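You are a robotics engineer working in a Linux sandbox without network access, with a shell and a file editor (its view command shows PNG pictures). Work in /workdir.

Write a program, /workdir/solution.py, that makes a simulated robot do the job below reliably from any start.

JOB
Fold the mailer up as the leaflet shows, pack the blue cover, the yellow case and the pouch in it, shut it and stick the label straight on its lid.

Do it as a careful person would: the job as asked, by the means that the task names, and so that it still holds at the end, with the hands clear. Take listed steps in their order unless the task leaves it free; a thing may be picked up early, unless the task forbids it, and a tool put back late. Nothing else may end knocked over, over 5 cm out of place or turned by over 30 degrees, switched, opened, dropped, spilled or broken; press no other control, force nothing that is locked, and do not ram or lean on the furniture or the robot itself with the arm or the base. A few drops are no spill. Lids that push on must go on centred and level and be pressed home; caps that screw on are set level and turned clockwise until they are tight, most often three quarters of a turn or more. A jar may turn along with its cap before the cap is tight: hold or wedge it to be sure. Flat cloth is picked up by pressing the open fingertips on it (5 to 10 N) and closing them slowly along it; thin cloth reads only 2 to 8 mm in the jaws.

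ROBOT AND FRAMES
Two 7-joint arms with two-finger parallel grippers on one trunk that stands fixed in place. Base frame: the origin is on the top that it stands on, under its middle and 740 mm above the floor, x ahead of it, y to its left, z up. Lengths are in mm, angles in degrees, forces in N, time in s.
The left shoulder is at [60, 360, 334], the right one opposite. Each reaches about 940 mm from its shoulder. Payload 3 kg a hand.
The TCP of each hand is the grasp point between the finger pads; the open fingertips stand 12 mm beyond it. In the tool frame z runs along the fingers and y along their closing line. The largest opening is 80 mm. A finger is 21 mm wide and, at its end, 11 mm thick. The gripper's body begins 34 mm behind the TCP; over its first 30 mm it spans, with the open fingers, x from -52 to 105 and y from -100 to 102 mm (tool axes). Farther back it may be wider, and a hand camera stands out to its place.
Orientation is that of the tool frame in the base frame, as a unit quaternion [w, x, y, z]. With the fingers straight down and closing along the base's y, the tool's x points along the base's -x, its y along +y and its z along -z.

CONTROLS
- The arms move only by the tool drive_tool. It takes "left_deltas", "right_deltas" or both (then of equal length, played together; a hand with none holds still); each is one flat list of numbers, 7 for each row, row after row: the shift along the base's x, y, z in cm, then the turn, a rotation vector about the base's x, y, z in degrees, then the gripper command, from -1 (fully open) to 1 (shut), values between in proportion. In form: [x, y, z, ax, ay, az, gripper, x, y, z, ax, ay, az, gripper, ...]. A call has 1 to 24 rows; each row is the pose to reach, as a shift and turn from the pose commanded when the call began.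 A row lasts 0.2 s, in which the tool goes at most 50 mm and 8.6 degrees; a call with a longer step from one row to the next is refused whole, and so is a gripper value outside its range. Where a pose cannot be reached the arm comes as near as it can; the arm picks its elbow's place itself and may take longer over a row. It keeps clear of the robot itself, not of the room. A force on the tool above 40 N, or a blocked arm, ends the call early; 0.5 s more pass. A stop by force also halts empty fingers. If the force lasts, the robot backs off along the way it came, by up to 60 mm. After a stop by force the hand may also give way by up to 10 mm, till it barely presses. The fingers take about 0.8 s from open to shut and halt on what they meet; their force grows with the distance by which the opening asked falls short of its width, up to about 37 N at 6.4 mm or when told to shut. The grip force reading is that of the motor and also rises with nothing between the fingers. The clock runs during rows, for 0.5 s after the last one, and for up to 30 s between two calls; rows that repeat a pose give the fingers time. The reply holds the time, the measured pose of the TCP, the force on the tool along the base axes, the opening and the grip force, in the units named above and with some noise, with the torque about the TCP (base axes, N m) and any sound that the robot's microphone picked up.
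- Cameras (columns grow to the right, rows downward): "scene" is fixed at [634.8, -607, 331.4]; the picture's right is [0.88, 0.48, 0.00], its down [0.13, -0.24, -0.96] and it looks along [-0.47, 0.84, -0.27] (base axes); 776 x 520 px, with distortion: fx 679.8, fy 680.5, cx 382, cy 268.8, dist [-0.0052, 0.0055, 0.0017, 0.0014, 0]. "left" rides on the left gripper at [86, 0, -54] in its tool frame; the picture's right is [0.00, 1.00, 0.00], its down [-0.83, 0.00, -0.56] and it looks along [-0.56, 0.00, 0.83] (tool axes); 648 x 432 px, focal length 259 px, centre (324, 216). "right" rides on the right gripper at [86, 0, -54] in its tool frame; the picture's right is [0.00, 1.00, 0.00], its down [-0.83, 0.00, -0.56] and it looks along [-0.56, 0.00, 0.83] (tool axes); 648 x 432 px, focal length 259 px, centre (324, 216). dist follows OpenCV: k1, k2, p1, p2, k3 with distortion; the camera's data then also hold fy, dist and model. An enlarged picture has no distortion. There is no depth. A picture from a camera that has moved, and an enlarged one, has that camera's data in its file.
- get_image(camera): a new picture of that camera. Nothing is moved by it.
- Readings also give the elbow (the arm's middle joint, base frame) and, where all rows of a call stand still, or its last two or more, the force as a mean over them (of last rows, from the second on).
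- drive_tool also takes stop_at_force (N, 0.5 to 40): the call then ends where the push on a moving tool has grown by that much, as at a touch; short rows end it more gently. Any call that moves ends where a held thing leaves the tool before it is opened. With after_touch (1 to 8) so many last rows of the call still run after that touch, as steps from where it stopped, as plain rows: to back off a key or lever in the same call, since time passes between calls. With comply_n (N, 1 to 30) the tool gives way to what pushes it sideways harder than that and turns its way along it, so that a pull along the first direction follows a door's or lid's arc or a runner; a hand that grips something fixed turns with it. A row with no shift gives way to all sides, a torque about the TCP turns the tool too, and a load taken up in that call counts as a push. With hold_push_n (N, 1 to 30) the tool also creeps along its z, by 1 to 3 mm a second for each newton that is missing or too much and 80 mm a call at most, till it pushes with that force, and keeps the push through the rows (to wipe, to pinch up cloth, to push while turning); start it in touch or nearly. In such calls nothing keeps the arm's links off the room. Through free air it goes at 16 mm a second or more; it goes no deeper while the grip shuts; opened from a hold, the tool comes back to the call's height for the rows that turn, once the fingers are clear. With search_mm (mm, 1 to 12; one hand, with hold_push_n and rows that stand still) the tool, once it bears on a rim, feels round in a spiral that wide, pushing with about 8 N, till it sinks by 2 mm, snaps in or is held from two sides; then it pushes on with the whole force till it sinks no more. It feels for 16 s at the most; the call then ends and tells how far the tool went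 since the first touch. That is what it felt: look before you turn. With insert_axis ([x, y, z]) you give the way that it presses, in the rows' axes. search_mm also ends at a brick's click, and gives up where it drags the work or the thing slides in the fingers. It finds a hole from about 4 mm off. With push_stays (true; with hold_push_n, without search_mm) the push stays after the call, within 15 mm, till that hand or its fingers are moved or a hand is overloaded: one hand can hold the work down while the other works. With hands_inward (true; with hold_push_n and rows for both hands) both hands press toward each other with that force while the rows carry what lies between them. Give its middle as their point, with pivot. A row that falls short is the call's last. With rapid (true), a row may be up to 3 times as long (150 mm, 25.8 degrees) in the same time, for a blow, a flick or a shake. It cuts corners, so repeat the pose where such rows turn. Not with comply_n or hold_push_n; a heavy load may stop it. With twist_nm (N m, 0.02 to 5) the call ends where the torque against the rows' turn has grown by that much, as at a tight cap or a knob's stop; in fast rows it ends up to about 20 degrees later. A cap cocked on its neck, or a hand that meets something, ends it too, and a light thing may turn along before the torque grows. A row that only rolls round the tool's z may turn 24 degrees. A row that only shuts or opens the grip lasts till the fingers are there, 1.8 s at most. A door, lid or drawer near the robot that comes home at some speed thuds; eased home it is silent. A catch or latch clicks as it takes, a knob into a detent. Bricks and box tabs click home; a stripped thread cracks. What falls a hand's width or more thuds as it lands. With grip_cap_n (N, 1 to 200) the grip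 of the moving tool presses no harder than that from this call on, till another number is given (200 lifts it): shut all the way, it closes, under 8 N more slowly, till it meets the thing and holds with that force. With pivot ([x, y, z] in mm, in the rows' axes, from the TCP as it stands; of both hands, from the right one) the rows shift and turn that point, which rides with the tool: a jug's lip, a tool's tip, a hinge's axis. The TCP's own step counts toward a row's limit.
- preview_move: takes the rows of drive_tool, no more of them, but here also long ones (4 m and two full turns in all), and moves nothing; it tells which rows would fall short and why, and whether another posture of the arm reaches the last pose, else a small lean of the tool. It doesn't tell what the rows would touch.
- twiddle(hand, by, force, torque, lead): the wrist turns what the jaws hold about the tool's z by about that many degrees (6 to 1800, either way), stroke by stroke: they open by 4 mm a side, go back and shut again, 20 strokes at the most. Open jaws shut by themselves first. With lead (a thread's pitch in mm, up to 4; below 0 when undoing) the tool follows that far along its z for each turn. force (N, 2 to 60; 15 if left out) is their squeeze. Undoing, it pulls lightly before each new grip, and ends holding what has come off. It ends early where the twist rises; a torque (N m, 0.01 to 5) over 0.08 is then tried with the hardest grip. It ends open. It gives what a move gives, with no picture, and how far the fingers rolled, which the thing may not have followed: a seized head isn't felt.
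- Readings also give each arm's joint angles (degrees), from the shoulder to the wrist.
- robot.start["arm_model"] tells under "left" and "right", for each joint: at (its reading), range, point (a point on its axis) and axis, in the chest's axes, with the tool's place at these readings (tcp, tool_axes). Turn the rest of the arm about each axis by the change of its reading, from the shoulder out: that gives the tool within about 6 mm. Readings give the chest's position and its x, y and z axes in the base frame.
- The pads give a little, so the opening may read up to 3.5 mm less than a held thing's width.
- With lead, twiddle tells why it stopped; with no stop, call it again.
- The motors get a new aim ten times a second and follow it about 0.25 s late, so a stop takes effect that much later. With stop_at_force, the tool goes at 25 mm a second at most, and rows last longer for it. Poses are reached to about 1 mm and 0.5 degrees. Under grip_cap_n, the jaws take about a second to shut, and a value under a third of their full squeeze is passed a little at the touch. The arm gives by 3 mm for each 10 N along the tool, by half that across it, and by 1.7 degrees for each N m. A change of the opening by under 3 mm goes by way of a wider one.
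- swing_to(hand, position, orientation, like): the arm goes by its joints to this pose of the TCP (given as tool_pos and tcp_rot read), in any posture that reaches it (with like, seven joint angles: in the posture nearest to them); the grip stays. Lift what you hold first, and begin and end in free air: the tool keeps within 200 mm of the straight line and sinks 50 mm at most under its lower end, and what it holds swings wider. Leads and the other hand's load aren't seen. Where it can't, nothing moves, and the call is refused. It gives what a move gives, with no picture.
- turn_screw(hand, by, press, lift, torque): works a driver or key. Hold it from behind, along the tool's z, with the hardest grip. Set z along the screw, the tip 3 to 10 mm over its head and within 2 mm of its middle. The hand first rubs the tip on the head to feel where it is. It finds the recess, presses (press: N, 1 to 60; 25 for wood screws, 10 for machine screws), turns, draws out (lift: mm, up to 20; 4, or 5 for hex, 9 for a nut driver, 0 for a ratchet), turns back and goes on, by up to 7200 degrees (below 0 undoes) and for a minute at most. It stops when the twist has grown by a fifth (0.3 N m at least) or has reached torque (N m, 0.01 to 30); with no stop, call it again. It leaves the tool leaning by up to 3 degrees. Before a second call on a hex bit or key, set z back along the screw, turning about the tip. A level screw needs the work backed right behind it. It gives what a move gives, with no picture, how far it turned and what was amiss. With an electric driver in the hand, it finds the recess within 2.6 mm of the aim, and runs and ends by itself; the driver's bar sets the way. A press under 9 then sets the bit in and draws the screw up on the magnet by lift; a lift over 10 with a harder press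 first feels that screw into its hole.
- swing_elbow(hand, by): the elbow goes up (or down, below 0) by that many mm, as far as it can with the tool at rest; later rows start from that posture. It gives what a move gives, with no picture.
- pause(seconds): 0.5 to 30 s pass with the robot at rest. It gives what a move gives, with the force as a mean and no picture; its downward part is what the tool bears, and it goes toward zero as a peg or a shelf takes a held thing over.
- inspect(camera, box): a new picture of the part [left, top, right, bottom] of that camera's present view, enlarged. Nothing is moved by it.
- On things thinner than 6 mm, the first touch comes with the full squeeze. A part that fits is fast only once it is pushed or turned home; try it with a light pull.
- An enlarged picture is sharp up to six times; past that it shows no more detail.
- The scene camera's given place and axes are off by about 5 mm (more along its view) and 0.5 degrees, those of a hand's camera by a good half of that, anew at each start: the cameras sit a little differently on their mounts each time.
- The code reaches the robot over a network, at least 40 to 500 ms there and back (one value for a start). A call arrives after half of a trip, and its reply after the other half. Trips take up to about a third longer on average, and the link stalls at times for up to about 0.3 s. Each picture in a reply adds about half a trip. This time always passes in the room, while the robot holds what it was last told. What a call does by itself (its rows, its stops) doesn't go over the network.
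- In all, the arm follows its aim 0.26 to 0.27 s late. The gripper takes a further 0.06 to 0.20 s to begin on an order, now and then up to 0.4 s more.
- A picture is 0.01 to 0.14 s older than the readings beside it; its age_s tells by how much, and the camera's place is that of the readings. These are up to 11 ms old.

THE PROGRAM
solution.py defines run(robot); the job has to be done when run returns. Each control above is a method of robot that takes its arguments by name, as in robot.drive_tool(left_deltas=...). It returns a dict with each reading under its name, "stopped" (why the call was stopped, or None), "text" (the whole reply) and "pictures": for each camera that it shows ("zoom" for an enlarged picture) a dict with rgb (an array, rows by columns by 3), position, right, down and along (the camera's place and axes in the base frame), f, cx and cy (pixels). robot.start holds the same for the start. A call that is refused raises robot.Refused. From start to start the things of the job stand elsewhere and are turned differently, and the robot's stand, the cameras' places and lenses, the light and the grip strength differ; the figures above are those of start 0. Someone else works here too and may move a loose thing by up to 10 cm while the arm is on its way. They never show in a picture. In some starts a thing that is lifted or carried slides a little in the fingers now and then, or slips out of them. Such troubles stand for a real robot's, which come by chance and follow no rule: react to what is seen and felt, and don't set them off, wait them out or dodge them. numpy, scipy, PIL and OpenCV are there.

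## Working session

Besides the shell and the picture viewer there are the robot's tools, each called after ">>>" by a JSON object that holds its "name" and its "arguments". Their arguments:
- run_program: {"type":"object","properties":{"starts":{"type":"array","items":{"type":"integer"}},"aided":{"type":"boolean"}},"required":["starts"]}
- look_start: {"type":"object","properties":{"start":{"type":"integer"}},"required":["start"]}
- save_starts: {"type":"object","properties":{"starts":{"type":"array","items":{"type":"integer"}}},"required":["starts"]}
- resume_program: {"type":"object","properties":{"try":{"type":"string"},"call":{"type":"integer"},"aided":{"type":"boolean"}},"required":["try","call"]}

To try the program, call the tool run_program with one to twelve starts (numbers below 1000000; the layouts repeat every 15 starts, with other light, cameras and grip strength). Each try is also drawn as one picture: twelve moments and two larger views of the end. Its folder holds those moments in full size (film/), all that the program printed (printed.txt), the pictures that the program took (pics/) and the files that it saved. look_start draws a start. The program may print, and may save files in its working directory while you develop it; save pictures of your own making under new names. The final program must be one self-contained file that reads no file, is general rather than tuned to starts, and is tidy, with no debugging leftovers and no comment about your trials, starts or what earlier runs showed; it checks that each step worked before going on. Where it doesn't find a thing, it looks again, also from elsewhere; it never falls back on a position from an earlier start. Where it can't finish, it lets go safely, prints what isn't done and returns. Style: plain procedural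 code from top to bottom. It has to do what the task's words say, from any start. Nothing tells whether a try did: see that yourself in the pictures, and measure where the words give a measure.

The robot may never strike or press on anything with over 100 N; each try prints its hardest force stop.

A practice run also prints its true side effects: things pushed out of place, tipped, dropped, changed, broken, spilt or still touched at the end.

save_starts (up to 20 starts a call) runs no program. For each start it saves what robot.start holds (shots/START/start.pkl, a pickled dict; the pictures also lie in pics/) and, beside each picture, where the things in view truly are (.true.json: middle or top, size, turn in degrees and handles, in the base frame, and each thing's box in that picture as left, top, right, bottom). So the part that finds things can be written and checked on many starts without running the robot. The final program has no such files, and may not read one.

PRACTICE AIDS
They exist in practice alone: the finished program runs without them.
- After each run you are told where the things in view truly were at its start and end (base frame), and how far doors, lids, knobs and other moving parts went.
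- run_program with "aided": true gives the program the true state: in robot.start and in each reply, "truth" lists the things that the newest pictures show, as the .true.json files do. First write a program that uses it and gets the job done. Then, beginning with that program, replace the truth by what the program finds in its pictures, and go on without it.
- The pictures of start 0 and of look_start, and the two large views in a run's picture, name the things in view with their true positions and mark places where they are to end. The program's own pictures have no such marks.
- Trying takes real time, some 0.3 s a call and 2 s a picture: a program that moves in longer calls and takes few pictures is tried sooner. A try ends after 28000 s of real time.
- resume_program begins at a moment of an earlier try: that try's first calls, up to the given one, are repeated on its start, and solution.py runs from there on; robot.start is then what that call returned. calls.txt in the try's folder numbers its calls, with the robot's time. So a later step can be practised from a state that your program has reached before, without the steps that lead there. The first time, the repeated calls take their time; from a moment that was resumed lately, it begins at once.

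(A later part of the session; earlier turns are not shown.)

>>> {"name": "run_program", "arguments": {"starts": [32,34,35,37,38,40,41,42,43,44,49,52], "aided": true}}

```text
start 32: the program ran to its end; ended at 798 s after 415 calls; force stops 0; side effects: none; picture: runs/068_start32/film.png
truly, at the start (base frame, mm): mailer middle [275.0, 225.0, 2.0], turned 102.0 degrees; blue cover middle [180.0, -182.0, 14.0], turned 89.0 degrees; mailer inside top [271.0, 224.0, 3.0], turned 102.0 degrees; yellow case middle [257.0, -183.0, 14.0], turned 89.0 degrees; pouch middle [330.0, -184.0, 14.0], turned 89.0 degrees; label middle [286.0, 633.0, 75.0], turned 123.0 degrees; label feeder middle [254.0, 612.0, 38.0], turned 123.0 degrees; mailer right front ear middle [334.0, 372.0, 2.0], turned to -0.0 degrees (shut 90.0, open 0.0); mailer right inner wall middle [230.0, 429.0, 2.0], turned to 0.0 degrees (shut 90.0, open 0.0); mailer right wall top middle [238.0, 396.0, 2.0], turned to 0.0 degrees (shut 90.0, open 0.0); mailer right outer wall middle [245.0, 362.0, 2.0], turned to -0.0 degrees (shut 90.0, open 0.0); mailer front wall middle [363.0, 244.0, 2.0], turned to 0.0 degrees (shut 90.0, open 0.0)
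truly, at the end (base frame, mm): mailer middle [276.0, 115.0, 2.0], turned -3.0 degrees; label middle [301.0, 121.0, 64.0], turned -3.0 degrees; label feeder middle [254.0, 612.0, 38.0], turned 123.0 degrees
truly, parts that move: mailer right front ear turns from 90 (shut) to 0 (open) degrees: -0 at the start, -0 to 143.4 on the way, 89.9 at the end; mailer right inner wall turns from 90 (shut) to 0 (open) degrees: 0 at the start, 0 to 108.8 on the way, 93.7 at the end; mailer right wall top turns from 90 (shut) to 0 (open) degrees: 0 at the start, 0 to 88.9 on the way, 85.6 at the end; mailer right outer wall turns from 90 (shut) to 0 (open) degrees: -0 at the start, -0.4 to 90.4 on the way, 89.6 at the end; mailer front wall turns from 90 (shut) to 0 (open) degrees: 0 at the start, -0.2 to 89.8 on the way, 83.7 at the end; mailer right back ear turns from 90 (shut) to 0 (open) degrees: 0 at the start, -10.9 to 131.1 on the way, 89.5 at the end; mailer back wall turns from 90 (shut) to 0 (open) degrees: -0 at the start, -0 to 140.1 on the way, 89.9 at the end; mailer left front ear turns from 90 (shut) to 0 (open) degrees: -0 at the start, -0 to 151.7 on the way, 89.6 at the end
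ALL DONE

start 34: the program ran to its end; ended at 925 s after 430 calls; force stops 0; side effects: none; picture: runs/068_start34/film.png
truly, at the start (base frame, mm): mailer middle [219.0, 200.0, 2.0], turned 59.0 degrees; blue cover middle [314.0, -185.0, 14.0], turned -93.0 degrees; mailer inside top [216.0, 202.0, 3.0], turned 59.0 degrees; yellow case middle [237.0, -181.0, 14.0], turned -93.0 degrees; pouch middle [164.0, -178.0, 14.0], turned -93.0 degrees; label middle [248.0, 559.0, 75.0], turned 105.0 degrees; mailer right inner wall middle [328.0, 379.0, 2.0], turned to 0.0 degrees (shut 90.0, open 0.0); mailer right wall top middle [310.0, 349.0, 2.0], turned to 0.0 degrees (shut 90.0, open 0.0); mailer right front ear middle [364.0, 266.0, 2.0], turned to -0.0 degrees (shut 90.0, open 0.0); mailer right outer wall middle [292.0, 319.0, 2.0], turned to -0.0 degrees (shut 90.0, open 0.0); label feeder middle [211.0, 549.0, 38.0], turned 105.0 degrees; mailer right back ear middle [211.0, 358.0, 2.0], turned to 0.0 degrees (shut 90.0, open 0.0); mailer front wall middle [297.0, 153.0, 2.0], turned to 0.0 degrees (shut 90.0, open 0.0)
truly, at the end (base frame, mm): mailer middle [279.0, 128.0, 2.0], turned -6.0 degrees; label middle [300.0, 134.0, 64.0], turned -5.0 degrees; label feeder middle [211.0, 549.0, 38.0], turned 105.0 degrees
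truly, parts that move: mailer right inner wall turns from 90 (shut) to 0 (open) degrees: 0 at the start, 0 to 109.3 on the way, 95.1 at the end; mailer right wall top turns from 90 (shut) to 0 (open) degrees: 0 at the start, 0 to 89.1 on the way, 84.2 at the end; mailer right front ear turns from 90 (shut) to 0 (open) degrees: -0 at the start, -0 to 144.9 on the way, 89.9 at the end; mailer right outer wall turns from 90 (shut) to 0 (open) degrees: -0 at the start, -0 to 90.4 on the way, 89.6 at the end; mailer right back ear turns from 90 (shut) to 0 (open) degrees: 0 at the start, -10.7 to 134.9 on the way, 89.5 at the end; mailer front wall turns from 90 (shut) to 0 (open) degrees: 0 at the start, -0.2 to 89.7 on the way, 83.6 at the end; mailer right lid wing turns from 90 (shut) to 0 (open) degrees: 0 at the start, -11 to 151.4 on the way, 89.4 at the end; mailer back wall turns from 90 (shut) to 0 (open) degrees: -0 at the start, -0 to 140 on the way, 91.2 at the end
Could not raise the front wall: the hand cannot reach its place.
The left hand could not back off: the hand cannot reach its place.
ALL DONE

start 35: the program ran to its end; ended at 780 s after 419 calls; force stops 0; side effects: none; picture: runs/068_start35/film.png
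truly, at the start (base frame, mm): mailer middle [220.0, 238.0, 2.0], turned 102.0 degrees; blue cover middle [107.0, -162.0, 14.0], turned 90.0 degrees; mailer inside top [217.0, 237.0, 3.0], turned 102.0 degrees; yellow case middle [184.0, -163.0, 14.0], turned 90.0 degrees; pouch middle [257.0, -163.0, 14.0], turned 90.0 degrees; label middle [231.0, 586.0, 75.0], turned 60.0 degrees; mailer right front ear middle [280.0, 385.0, 2.0], turned to -0.0 degrees (shut 90.0, open 0.0); label feeder middle [198.0, 605.0, 38.0], turned 60.0 degrees; mailer right wall top middle [183.0, 409.0, 2.0], turned to 0.0 degrees (shut 90.0, open 0.0); mailer right inner wall middle [176.0, 442.0, 2.0], turned to 0.0 degrees (shut 90.0, open 0.0); mailer right outer wall middle [191.0, 375.0, 2.0], turned to -0.0 degrees (shut 90.0, open 0.0); mailer front wall middle [309.0, 257.0, 2.0], turned to 0.0 degrees (shut 90.0, open 0.0); mailer right back ear middle [105.0, 347.0, 2.0], turned to 0.0 degrees (shut 90.0, open 0.0); mailer left front ear middle [336.0, 129.0, 2.0], turned to -0.0 degrees (shut 90.0, open 0.0); mailer back wall middle [132.0, 219.0, 2.0], turned to -0.0 degrees (shut 90.0, open 0.0); mailer left inner wall middle [265.0, 34.0, 2.0], turned to 0.0 degrees (shut 90.0, open 0.0)
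truly, at the end (base frame, mm): mailer middle [228.0, 113.0, 2.0], turned -3.0 degrees; label middle [251.0, 123.0, 64.0], turned -3.0 degrees; label feeder middle [198.0, 605.0, 38.0], turned 60.0 degrees
truly, parts that move: mailer right front ear turns from 90 (shut) to 0 (open) degrees: -0 at the start, -0 to 148.6 on the way, 89.9 at the end; mailer right wall top turns from 90 (shut) to 0 (open) degrees: 0 at the start, 0 to 89.3 on the way, 83.5 at the end; mailer right inner wall turns from 90 (shut) to 0 (open) degrees: 0 at the start, 0 to 110.3 on the way, 95.8 at the end; mailer right outer wall turns from 90 (shut) to 0 (open) degrees: -0 at the start, -0 to 90.4 on the way, 89.6 at the end; mailer front wall turns from 90 (shut) to 0 (open) degrees: 0 at the start, -0.4 to 90.6 on the way, 83.5 at the end; mailer right back ear turns from 90 (shut) to 0 (open) degrees: 0 at the start, -9.3 to 136.8 on the way, 89.5 at the end; mailer left front ear turns from 90 (shut) to 0 (open) degrees: -0 at the start, -0 to 145.8 on the way, 89.7 at the end; mailer back wall turns from 90 (shut) to 0 (open) degrees: -0 at the start, -0 to 139.3 on the way, 91.2 at the end
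ALL DONE

start 37: the program ran to its end; ended at 818 s after 422 calls; force stops 0; side effects: none; picture: runs/068_start37/film.png
truly, at the start (base frame, mm): mailer middle [210.0, 211.0, 2.0], turned 92.0 degrees; blue cover middle [175.0, -166.0, 14.0], turned 78.0 degrees; mailer inside top [206.0, 211.0, 3.0], turned 92.0 degrees; yellow case middle [250.0, -182.0, 14.0], turned 78.0 degrees; pouch middle [322.0, -197.0, 14.0], turned 78.0 degrees; label middle [248.0, 551.0, 75.0], turned 97.0 degrees; mailer right front ear middle [295.0, 345.0, 2.0], turned to -0.0 degrees (shut 90.0, open 0.0); label feeder middle [210.0, 546.0, 38.0], turned 97.0 degrees; mailer right inner wall middle [204.0, 420.0, 2.0], turned to 0.0 degrees (shut 90.0, open 0.0); mailer right wall top middle [205.0, 386.0, 2.0], turned to 0.0 degrees (shut 90.0, open 0.0); mailer front wall middle [301.0, 214.0, 2.0], turned to 0.0 degrees (shut 90.0, open 0.0); mailer right outer wall middle [206.0, 351.0, 2.0], turned to -0.0 degrees (shut 90.0, open 0.0)
truly, at the end (base frame, mm): mailer middle [277.0, 113.0, 2.0], turned -7.0 degrees; label middle [300.0, 119.0, 64.0], turned -6.0 degrees; label feeder middle [210.0, 546.0, 38.0], turned 97.0 degrees
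truly, parts that move: mailer right front ear turns from 90 (shut) to 0 (open) degrees: -0 at the start, -0 to 144.3 on the way, 89.9 at the end; mailer right inner wall turns from 90 (shut) to 0 (open) degrees: 0 at the start, 0 to 109.4 on the way, 95 at the end; mailer right wall top turns from 90 (shut) to 0 (open) degrees: 0 at the start, 0 to 88.7 on the way, 84.3 at the end; mailer front wall turns from 90 (shut) to 0 (open) degrees: 0 at the start, -0.1 to 90.2 on the way, 83.6 at the end; mailer right outer wall turns from 90 (shut) to 0 (open) degrees: -0 at the start, -0.1 to 90.4 on the way, 89.6 at the end; mailer right back ear turns from 90 (shut) to 0 (open) degrees: 0 at the start, -11 to 130.7 on the way, 89.5 at the end; mailer back wall turns from 90 (shut) to 0 (open) degrees: -0 at the start, -0 to 140.2 on the way, 90.3 at the end; mailer left front ear turns from 90 (shut) to 0 (open) degrees: -0 at the start, -0 to 153.4 on the way, 89.7 at the end
ALL DONE

start 38: the program ran to its end; ended at 780 s after 411 calls; force stops 1, the hardest at 40 N; side effects: none; picture: runs/068_start38/film.png
truly, at the start (base frame, mm): mailer middle [242.0, 245.0, 2.0], turned 103.0 degrees; blue cover middle [115.0, -142.0, 14.0], turned 95.0 degrees; mailer inside top [238.0, 244.0, 3.0], turned 103.0 degrees; yellow case middle [192.0, -134.0, 14.0], turned 95.0 degrees; pouch middle [264.0, -128.0, 14.0], turned 95.0 degrees; label middle [148.0, 624.0, 75.0], turned 63.0 degrees; mailer right front ear middle [300.0, 392.0, 2.0], turned to -0.0 degrees (shut 90.0, open 0.0); mailer right inner wall middle [196.0, 449.0, 2.0], turned to 0.0 degrees (shut 90.0, open 0.0); mailer right wall top middle [204.0, 415.0, 2.0], turned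 to 0.0 degrees (shut 90.0, open 0.0); mailer right outer wall middle [211.0, 381.0, 2.0], turned to -0.0 degrees (shut 90.0, open 0.0); label feeder middle [115.0, 641.0, 38.0], turned 63.0 degrees; mailer front wall middle [330.0, 264.0, 2.0], turned to -0.0 degrees (shut 90.0, open 0.0); mailer right back ear middle [126.0, 353.0, 2.0], turned to 0.0 degrees (shut 90.0, open 0.0); mailer left front ear middle [358.0, 136.0, 2.0], turned to -0.0 degrees (shut 90.0, open 0.0); mailer left inner wall middle [288.0, 41.0, 2.0], turned to 0.0 degrees (shut 90.0, open 0.0); mailer back wall middle [154.0, 225.0, 2.0], turned to -0.0 degrees (shut 90.0, open 0.0)
truly, at the end (base frame, mm): mailer middle [225.0, 118.0, 2.0], turned -4.0 degrees; label middle [249.0, 124.0, 64.0], turned -4.0 degrees; label feeder middle [115.0, 641.0, 38.0], turned 63.0 degrees
truly, parts that move: mailer right front ear turns from 90 (shut) to 0 (open) degrees: -0 at the start, -0 to 146.8 on the way, 89.9 at the end; mailer right inner wall turns from 90 (shut) to 0 (open) degrees: 0 at the start, 0 to 107.9 on the way, 95.4 at the end; mailer right wall top turns from 90 (shut) to 0 (open) degrees: 0 at the start, 0 to 89.7 on the way, 83.9 at the end; mailer right outer wall turns from 90 (shut) to 0 (open) degrees: -0 at the start, -0.1 to 90.4 on the way, 89.6 at the end; mailer front wall turns from 90 (shut) to 0 (open) degrees: -0 at the start, -0.2 to 89.8 on the way, 83.6 at the end; mailer right back ear turns from 90 (shut) to 0 (open) degrees: 0 at the start, -10.4 to 134 on the way, 89.5 at the end; mailer left front ear turns from 90 (shut) to 0 (open) degrees: -0 at the start, -0 to 145.6 on the way, 89.7 at the end; mailer left inner wall turns from 90 (shut) to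 0 (open) degrees: 0 at the start, 0 to 123 on the way, 98.5 at the end
ALL DONE

start 40: the program ran to its end; ended at 881 s after 417 calls; force stops 0; side effects: none; picture: runs/068_start40/film.png
truly, at the start (base frame, mm): mailer middle [229.0, 233.0, 2.0], turned 96.0 degrees; blue cover middle [265.0, -143.0, 14.0], turned -88.0 degrees; mailer inside top [225.0, 233.0, 3.0], turned 96.0 degrees; yellow case middle [188.0, -146.0, 14.0], turned -88.0 degrees; pouch middle [115.0, -149.0, 14.0], turned -88.0 degrees; label middle [162.0, 624.0, 75.0], turned 98.0 degrees; mailer left front ear middle [332.0, 112.0, 2.0], turned to -0.0 degrees (shut 90.0, open 0.0); mailer right front ear middle [304.0, 373.0, 2.0], turned to -0.0 degrees (shut 90.0, open 0.0); mailer front wall middle [319.0, 242.0, 2.0], turned to 0.0 degrees (shut 90.0, open 0.0); mailer left wall top middle [247.0, 59.0, 2.0], turned to 0.0 degrees (shut 90.0, open 0.0); mailer left outer wall middle [244.0, 94.0, 2.0], turned to -0.0 degrees (shut 90.0, open 0.0); mailer left inner wall middle [251.0, 25.0, 2.0], turned to 0.0 degrees (shut 90.0, open 0.0); mailer right outer wall middle [215.0, 372.0, 2.0], turned to -0.0 degrees (shut 90.0, open 0.0); mailer right wall top middle [211.0, 407.0, 2.0], turned to 0.0 degrees (shut 90.0, open 0.0); mailer right inner wall middle [208.0, 441.0, 2.0], turned to 0.0 degrees (shut 90.0, open 0.0); mailer right back ear middle [127.0, 354.0, 2.0], turned to 0.0 degrees (shut 90.0, open 0.0)
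truly, at the end (base frame, mm): mailer middle [229.0, 121.0, 2.0], turned -6.0 degrees; label middle [252.0, 125.0, 64.0], turned -4.0 degrees; label feeder middle [124.0, 619.0, 38.0], turned 98.0 degrees
truly, parts that move: mailer left front ear turns from 90 (shut) to 0 (open) degrees: -0 at the start, -0 to 154.5 on the way, 89.5 at the end; mailer right front ear turns from 90 (shut) to 0 (open) degrees: -0 at the start, -0 to 146.3 on the way, 89.9 at the end; mailer front wall turns from 90 (shut) to 0 (open) degrees: 0 at the start, -0.1 to 90.2 on the way, 83.6 at the end; mailer left wall top turns from 90 (shut) to 0 (open) degrees: 0 at the start, 0 to 81.6 on the way, 80.2 at the end; mailer left outer wall turns from 90 (shut) to 0 (open) degrees: -0 at the start, -0.3 to 90.5 on the way, 89.6 at the end; mailer left inner wall turns from 90 (shut) to 0 (open) degrees: 0 at the start, 0 to 123.1 on the way, 99 at the end; mailer right outer wall turns from 90 (shut) to 0 (open) degrees: -0 at the start, -0.1 to 90.4 on the way, 89.6 at the end; mailer right wall top turns from 90 (shut) to 0 (open) degrees: 0 at the start, 0 to 89.4 on the way, 85.3 at the end
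ALL DONE

start 41: the program ran to its end; ended at 747 s after 407 calls; force stops 0; side effects: none; picture: runs/068_start41/film.png
truly, at the start (base frame, mm): mailer middle [254.0, 264.0, 2.0], turned 91.0 degrees; blue cover middle [135.0, -120.0, 14.0], turned 88.0 degrees; mailer inside top [250.0, 263.0, 3.0], turned 91.0 degrees; yellow case middle [212.0, -122.0, 14.0], turned 88.0 degrees; pouch middle [285.0, -124.0, 14.0], turned 88.0 degrees; label middle [233.0, 601.0, 75.0], turned 101.0 degrees; mailer right front ear middle [341.0, 397.0, 2.0], turned to -0.0 degrees (shut 90.0, open 0.0); mailer left front ear middle [346.0, 134.0, 2.0], turned to -0.0 degrees (shut 90.0, open 0.0); mailer right inner wall middle [250.0, 473.0, 2.0], turned to 0.0 degrees (shut 90.0, open 0.0); mailer right wall top middle [251.0, 438.0, 2.0], turned to 0.0 degrees (shut 90.0, open 0.0); mailer right outer wall middle [251.0, 403.0, 2.0], turned to -0.0 degrees (shut 90.0, open 0.0); label feeder middle [196.0, 594.0, 38.0], turned 101.0 degrees; mailer front wall middle [345.0, 265.0, 2.0], turned to -0.0 degrees (shut 90.0, open 0.0)
truly, at the end (base frame, mm): mailer middle [228.0, 111.0, 2.0], turned -5.0 degrees; label middle [250.0, 119.0, 64.0], turned -5.0 degrees; label feeder middle [196.0, 594.0, 38.0], turned 101.0 degrees
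truly, parts that move: mailer right front ear turns from 90 (shut) to 0 (open) degrees: -0 at the start, -0 to 145.7 on the way, 89.9 at the end; mailer left front ear turns from 90 (shut) to 0 (open) degrees: -0 at the start, -0 to 146.5 on the way, 89.5 at the end; mailer right inner wall turns from 90 (shut) to 0 (open) degrees: 0 at the start, 0 to 109.5 on the way, 92.7 at the end; mailer right wall top turns from 90 (shut) to 0 (open) degrees: 0 at the start, 0 to 89.2 on the way, 86.7 at the end; mailer right outer wall turns from 90 (shut) to 0 (open) degrees: -0 at the start, -0 to 90.4 on the way, 89.6 at the end; mailer front wall turns from 90 (shut) to 0 (open) degrees: -0 at the start, -0.1 to 90.1 on the way, 83.8 at the end; mailer right back ear turns from 90 (shut) to 0 (open) degrees: 0 at the start, -10.2 to 135.5 on the way, 89.5 at the end; mailer back wall turns from 90 (shut) to 0 (open) degrees: -0 at the start, -0 to 139.8 on the way, 91.2 at the end
ALL DONE

start 42: the program ran to its end; ended at 882 s after 428 calls; force stops 0; side effects: none; picture: runs/068_start42/film.png
truly, at the start (base frame, mm): mailer middle [209.0, 259.0, 2.0], turned 81.0 degrees; blue cover middle [170.0, -76.0, 14.0], turned -1.0 degrees; mailer inside top [205.0, 259.0, 3.0], turned 81.0 degrees; yellow case middle [168.0, -153.0, 14.0], turned -1.0 degrees; pouch middle [167.0, -226.0, 14.0], turned -1.0 degrees; label middle [222.0, 616.0, 75.0], turned 68.0 degrees; mailer right inner wall middle [243.0, 465.0, 2.0], turned to 0.0 degrees (shut 90.0, open 0.0); mailer right wall top middle [237.0, 431.0, 2.0], turned to 0.0 degrees (shut 90.0, open 0.0); mailer right front ear middle [318.0, 374.0, 2.0], turned to -0.0 degrees (shut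 90.0, open 0.0); mailer right outer wall middle [232.0, 397.0, 2.0], turned to -0.0 degrees (shut 90.0, open 0.0); mailer left front ear middle [276.0, 115.0, 2.0], turned to -0.0 degrees (shut 90.0, open 0.0); label feeder middle [187.0, 631.0, 38.0], turned 68.0 degrees; mailer right back ear middle [142.0, 402.0, 2.0], turned to 0.0 degrees (shut 90.0, open 0.0); mailer front wall middle [298.0, 244.0, 2.0], turned to 0.0 degrees (shut 90.0, open 0.0); mailer left inner wall middle [175.0, 52.0, 2.0], turned to 0.0 degrees (shut 90.0, open 0.0); mailer left wall top middle [181.0, 86.0, 2.0], turned to 0.0 degrees (shut 90.0, open 0.0)
truly, at the end (base frame, mm): mailer middle [227.0, 114.0, 2.0], turned -3.0 degrees; label middle [250.0, 118.0, 64.0], turned -4.0 degrees; label feeder middle [187.0, 631.0, 38.0], turned 68.0 degrees
truly, parts that move: mailer right inner wall turns from 90 (shut) to 0 (open) degrees: 0 at the start, 0 to 106.9 on the way, 95.4 at the end; mailer right wall top turns from 90 (shut) to 0 (open) degrees: 0 at the start, 0 to 89 on the way, 83.9 at the end; mailer right front ear turns from 90 (shut) to 0 (open) degrees: -0 at the start, -0 to 145.8 on the way, 89.8 at the end; mailer right outer wall turns from 90 (shut) to 0 (open) degrees: -0 at the start, -0.1 to 90.4 on the way, 89.6 at the end; mailer left front ear turns from 90 (shut) to 0 (open) degrees: -0 at the start, -0 to 147.9 on the way, 89.6 at the end; mailer right back ear turns from 90 (shut) to 0 (open) degrees: 0 at the start, -8.5 to 134 on the way, 89.5 at the end; mailer front wall turns from 90 (shut) to 0 (open) degrees: 0 at the start, -0.2 to 89.9 on the way, 83.6 at the end; mailer left inner wall turns from 90 (shut) to 0 (open) degrees: 0 at the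 start, 0 to 121.3 on the way, 96.9 at the end
ALL DONE

start 43: the program ran to its end; ended at 821 s after 425 calls; force stops 0; side effects: none; picture: runs/068_start43/film.png
truly, at the start (base frame, mm): mailer middle [256.0, 202.0, 2.0], turned 99.0 degrees; blue cover middle [108.0, -155.0, 14.0], turned 82.0 degrees; mailer inside top [252.0, 202.0, 3.0], turned 99.0 degrees; yellow case middle [184.0, -166.0, 14.0], turned 82.0 degrees; pouch middle [256.0, -176.0, 14.0], turned 82.0 degrees; label middle [243.0, 623.0, 75.0], turned 67.0 degrees; mailer left front ear middle [366.0, 87.0, 2.0], turned to -0.0 degrees (shut 90.0, open 0.0); mailer right front ear middle [323.0, 346.0, 2.0], turned to -0.0 degrees (shut 90.0, open 0.0); mailer front wall middle [345.0, 217.0, 2.0], turned to -0.0 degrees (shut 90.0, open 0.0); mailer left inner wall middle [290.0, -4.0, 2.0], turned to 0.0 degrees (shut 90.0, open 0.0); mailer left wall top middle [285.0, 30.0, 2.0], turned to 0.0 degrees (shut 90.0, open 0.0); mailer left outer wall middle [279.0, 64.0, 2.0], turned to -0.0 degrees (shut 90.0, open 0.0); mailer right inner wall middle [222.0, 409.0, 2.0], turned to 0.0 degrees (shut 90.0, open 0.0); mailer right wall top middle [228.0, 375.0, 2.0], turned to 0.0 degrees (shut 90.0, open 0.0); mailer right outer wall middle [234.0, 341.0, 2.0], turned to -0.0 degrees (shut 90.0, open 0.0)
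truly, at the end (base frame, mm): mailer middle [228.0, 110.0, 2.0], turned -4.0 degrees; label middle [250.0, 118.0, 64.0], turned -5.0 degrees; label feeder middle [208.0, 637.0, 38.0], turned 67.0 degrees
truly, parts that move: mailer left front ear turns from 90 (shut) to 0 (open) degrees: -0 at the start, -0 to 148.1 on the way, 89.5 at the end; mailer right front ear turns from 90 (shut) to 0 (open) degrees: -0 at the start, -0 to 147.9 on the way, 89.8 at the end; mailer front wall turns from 90 (shut) to 0 (open) degrees: -0 at the start, -0.2 to 90 on the way, 83.8 at the end; mailer left inner wall turns from 90 (shut) to 0 (open) degrees: 0 at the start, 0 to 120.8 on the way, 98.5 at the end; mailer left wall top turns from 90 (shut) to 0 (open) degrees: 0 at the start, 0 to 81.9 on the way, 80.8 at the end; mailer left outer wall turns from 90 (shut) to 0 (open) degrees: -0 at the start, -0.2 to 90.5 on the way, 89.6 at the end; mailer right inner wall turns from 90 (shut) to 0 (open) degrees: 0 at the start, 0 to 108.9 on the way, 93.1 at the end; mailer right wall top turns from 90 (shut) to 0 (open) degrees: 0 at the start, 0 to 88.2 on the way, 86.2 at the end
Could not pack the yellow case: a finger met something beside the yellow case.
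ALL DONE

start 44: the program ran to its end; ended at 973 s after 448 calls; force stops 0; side effects: none; picture: runs/068_start44/film.png
truly, at the start (base frame, mm): mailer middle [244.0, 265.0, 2.0], turned 83.0 degrees; blue cover middle [178.0, -57.0, 14.0], turned -1.0 degrees; mailer inside top [240.0, 265.0, 3.0], turned 83.0 degrees; yellow case middle [176.0, -134.0, 14.0], turned -1.0 degrees; pouch middle [175.0, -207.0, 14.0], turned -1.0 degrees; label middle [182.0, 613.0, 75.0], turned 68.0 degrees; mailer right inner wall middle [269.0, 472.0, 2.0], turned to 0.0 degrees (shut 90.0, open 0.0); mailer right front ear middle [348.0, 384.0, 2.0], turned to -0.0 degrees (shut 90.0, open 0.0); mailer right wall top middle [265.0, 438.0, 2.0], turned to 0.0 degrees (shut 90.0, open 0.0); mailer right outer wall middle [261.0, 404.0, 2.0], turned to -0.0 degrees (shut 90.0, open 0.0); mailer right back ear middle [171.0, 406.0, 2.0], turned to 0.0 degrees (shut 90.0, open 0.0); mailer front wall middle [334.0, 254.0, 2.0], turned to -0.0 degrees (shut 90.0, open 0.0); mailer left front ear middle [317.0, 124.0, 2.0], turned to -0.0 degrees (shut 90.0, open 0.0); label feeder middle [147.0, 627.0, 38.0], turned 68.0 degrees; mailer back wall middle [154.0, 276.0, 2.0], turned to -0.0 degrees (shut 90.0, open 0.0); mailer right lid wing middle [80.0, 406.0, 2.0], turned to 0.0 degrees (shut 90.0, open 0.0)
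truly, at the end (base frame, mm): mailer middle [228.0, 107.0, 2.0], turned -9.0 degrees; label middle [251.0, 110.0, 64.0], turned -9.0 degrees; label feeder middle [147.0, 627.0, 38.0], turned 68.0 degrees
truly, parts that move: mailer right inner wall turns from 90 (shut) to 0 (open) degrees: 0 at the start, 0 to 110 on the way, 94.7 at the end; mailer right front ear turns from 90 (shut) to 0 (open) degrees: -0 at the start, -0 to 154 on the way, 89.9 at the end; mailer right wall top turns from 90 (shut) to 0 (open) degrees: 0 at the start, 0 to 88.4 on the way, 84.6 at the end; mailer right outer wall turns from 90 (shut) to 0 (open) degrees: -0 at the start, -0 to 90.5 on the way, 89.6 at the end; mailer right back ear turns from 90 (shut) to 0 (open) degrees: 0 at the start, -11.2 to 142.7 on the way, 89.5 at the end; mailer front wall turns from 90 (shut) to 0 (open) degrees: -0 at the start, -0.4 to 89.8 on the way, 83.6 at the end; mailer left front ear turns from 90 (shut) to 0 (open) degrees: -0 at the start, -0 to 153.5 on the way, 89.5 at the end; mailer back wall turns from 90 (shut) to 0 (open) degrees: -0 at the start, -0.1 to 140.3 on the way, 88.3 at the end
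Could not pack the pouch: the left hand lost its grip.
ALL DONE

start 49: the program ran to its end; ended at 857 s after 426 calls; force stops 0; side effects: none; picture: runs/068_start49/film.png
truly, at the start (base frame, mm): mailer middle [219.0, 200.0, 2.0], turned 59.0 degrees; blue cover middle [314.0, -185.0, 14.0], turned -93.0 degrees; mailer inside top [216.0, 202.0, 3.0], turned 59.0 degrees; yellow case middle [237.0, -181.0, 14.0], turned -93.0 degrees; pouch middle [164.0, -178.0, 14.0], turned -93.0 degrees; label middle [248.0, 559.0, 75.0], turned 105.0 degrees; mailer right inner wall middle [328.0, 379.0, 2.0], turned to 0.0 degrees (shut 90.0, open 0.0); mailer right wall top middle [310.0, 349.0, 2.0], turned to 0.0 degrees (shut 90.0, open 0.0); mailer right outer wall middle [292.0, 319.0, 2.0], turned to -0.0 degrees (shut 90.0, open 0.0); mailer right front ear middle [364.0, 266.0, 2.0], turned to -0.0 degrees (shut 90.0, open 0.0); mailer right back ear middle [211.0, 358.0, 2.0], turned to 0.0 degrees (shut 90.0, open 0.0); label feeder middle [211.0, 549.0, 38.0], turned 105.0 degrees; mailer right lid wing middle [128.0, 396.0, 2.0], turned to 0.0 degrees (shut 90.0, open 0.0); mailer front wall middle [297.0, 153.0, 2.0], turned to 0.0 degrees (shut 90.0, open 0.0); mailer back wall middle [142.0, 247.0, 2.0], turned to -0.0 degrees (shut 90.0, open 0.0); mailer left front ear middle [228.0, 41.0, 2.0], turned to -0.0 degrees (shut 90.0, open 0.0)
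truly, at the end (base frame, mm): mailer middle [276.0, 103.0, 2.0], turned -8.0 degrees; label middle [298.0, 109.0, 64.0], turned -8.0 degrees; label feeder middle [211.0, 549.0, 38.0], turned 105.0 degrees
truly, parts that move: mailer right inner wall turns from 90 (shut) to 0 (open) degrees: 0 at the start, 0 to 110.1 on the way, 94.7 at the end; mailer right wall top turns from 90 (shut) to 0 (open) degrees: 0 at the start, 0 to 89 on the way, 84.7 at the end; mailer right outer wall turns from 90 (shut) to 0 (open) degrees: -0 at the start, -0.1 to 90.4 on the way, 89.6 at the end; mailer right front ear turns from 90 (shut) to 0 (open) degrees: -0 at the start, -0 to 148.5 on the way, 89.9 at the end; mailer right back ear turns from 90 (shut) to 0 (open) degrees: 0 at the start, -10.4 to 134.3 on the way, 89.5 at the end; mailer right lid wing turns from 90 (shut) to 0 (open) degrees: 0 at the start, -11.2 to 154.8 on the way, 91.2 at the end; mailer front wall turns from 90 (shut) to 0 (open) degrees: 0 at the start, -0.8 to 89.8 on the way, 83.6 at the end; mailer back wall turns from 90 (shut) to 0 (open) degrees: -0 at the start, -0 to 139.9 on the way, 90.6 at the end
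ALL DONE

start 52: the program ran to its end; ended at 853 s after 424 calls; force stops 0; side effects: none; picture: runs/068_start52/film.png
truly, at the start (base frame, mm): mailer middle [210.0, 211.0, 2.0], turned 92.0 degrees; blue cover middle [175.0, -166.0, 14.0], turned 78.0 degrees; mailer inside top [206.0, 211.0, 3.0], turned 92.0 degrees; yellow case middle [250.0, -182.0, 14.0], turned 78.0 degrees; pouch middle [322.0, -197.0, 14.0], turned 78.0 degrees; label middle [248.0, 551.0, 75.0], turned 97.0 degrees; mailer right front ear middle [295.0, 345.0, 2.0], turned to -0.0 degrees (shut 90.0, open 0.0); mailer front wall middle [301.0, 214.0, 2.0], turned to 0.0 degrees (shut 90.0, open 0.0); mailer right wall top middle [205.0, 386.0, 2.0], turned to 0.0 degrees (shut 90.0, open 0.0); mailer right inner wall middle [204.0, 420.0, 2.0], turned to 0.0 degrees (shut 90.0, open 0.0); label feeder middle [210.0, 546.0, 38.0], turned 97.0 degrees; mailer right outer wall middle [206.0, 351.0, 2.0], turned to -0.0 degrees (shut 90.0, open 0.0)
truly, at the end (base frame, mm): mailer middle [279.0, 111.0, 2.0], turned -8.0 degrees; label middle [301.0, 113.0, 64.0], turned -8.0 degrees; label feeder middle [210.0, 546.0, 38.0], turned 97.0 degrees
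truly, parts that move: mailer right front ear turns from 90 (shut) to 0 (open) degrees: -0 at the start, -0 to 147.4 on the way, 89.9 at the end; mailer front wall turns from 90 (shut) to 0 (open) degrees: 0 at the start, -0.1 to 89.8 on the way, 83.5 at the end; mailer right wall top turns from 90 (shut) to 0 (open) degrees: 0 at the start, 0 to 88.8 on the way, 82.8 at the end; mailer right inner wall turns from 90 (shut) to 0 (open) degrees: 0 at the start, 0 to 110.3 on the way, 96.5 at the end; mailer right outer wall turns from 90 (shut) to 0 (open) degrees: -0 at the start, -0.5 to 90.4 on the way, 89.6 at the end; mailer right back ear turns from 90 (shut) to 0 (open) degrees: 0 at the start, -9.6 to 134.5 on the way, 89.5 at the end; mailer back wall turns from 90 (shut) to 0 (open) degrees: -0 at the start, -0.2 to 139.5 on the way, 88.9 at the end; mailer left front ear turns from 90 (shut) to 0 (open) degrees: -0 at the start, -0 to 147.9 on the way, 89.7 at the end
ALL DONE
```

```bash
cd /workdir; ls; wc -l main.py
```

```text
__pycache__
b.sh
dev
dry.py
l.sh
m.sh
main.py
mont.py
pics
runs
shots
show.sh
solution.py
start0
1318 main.py
```

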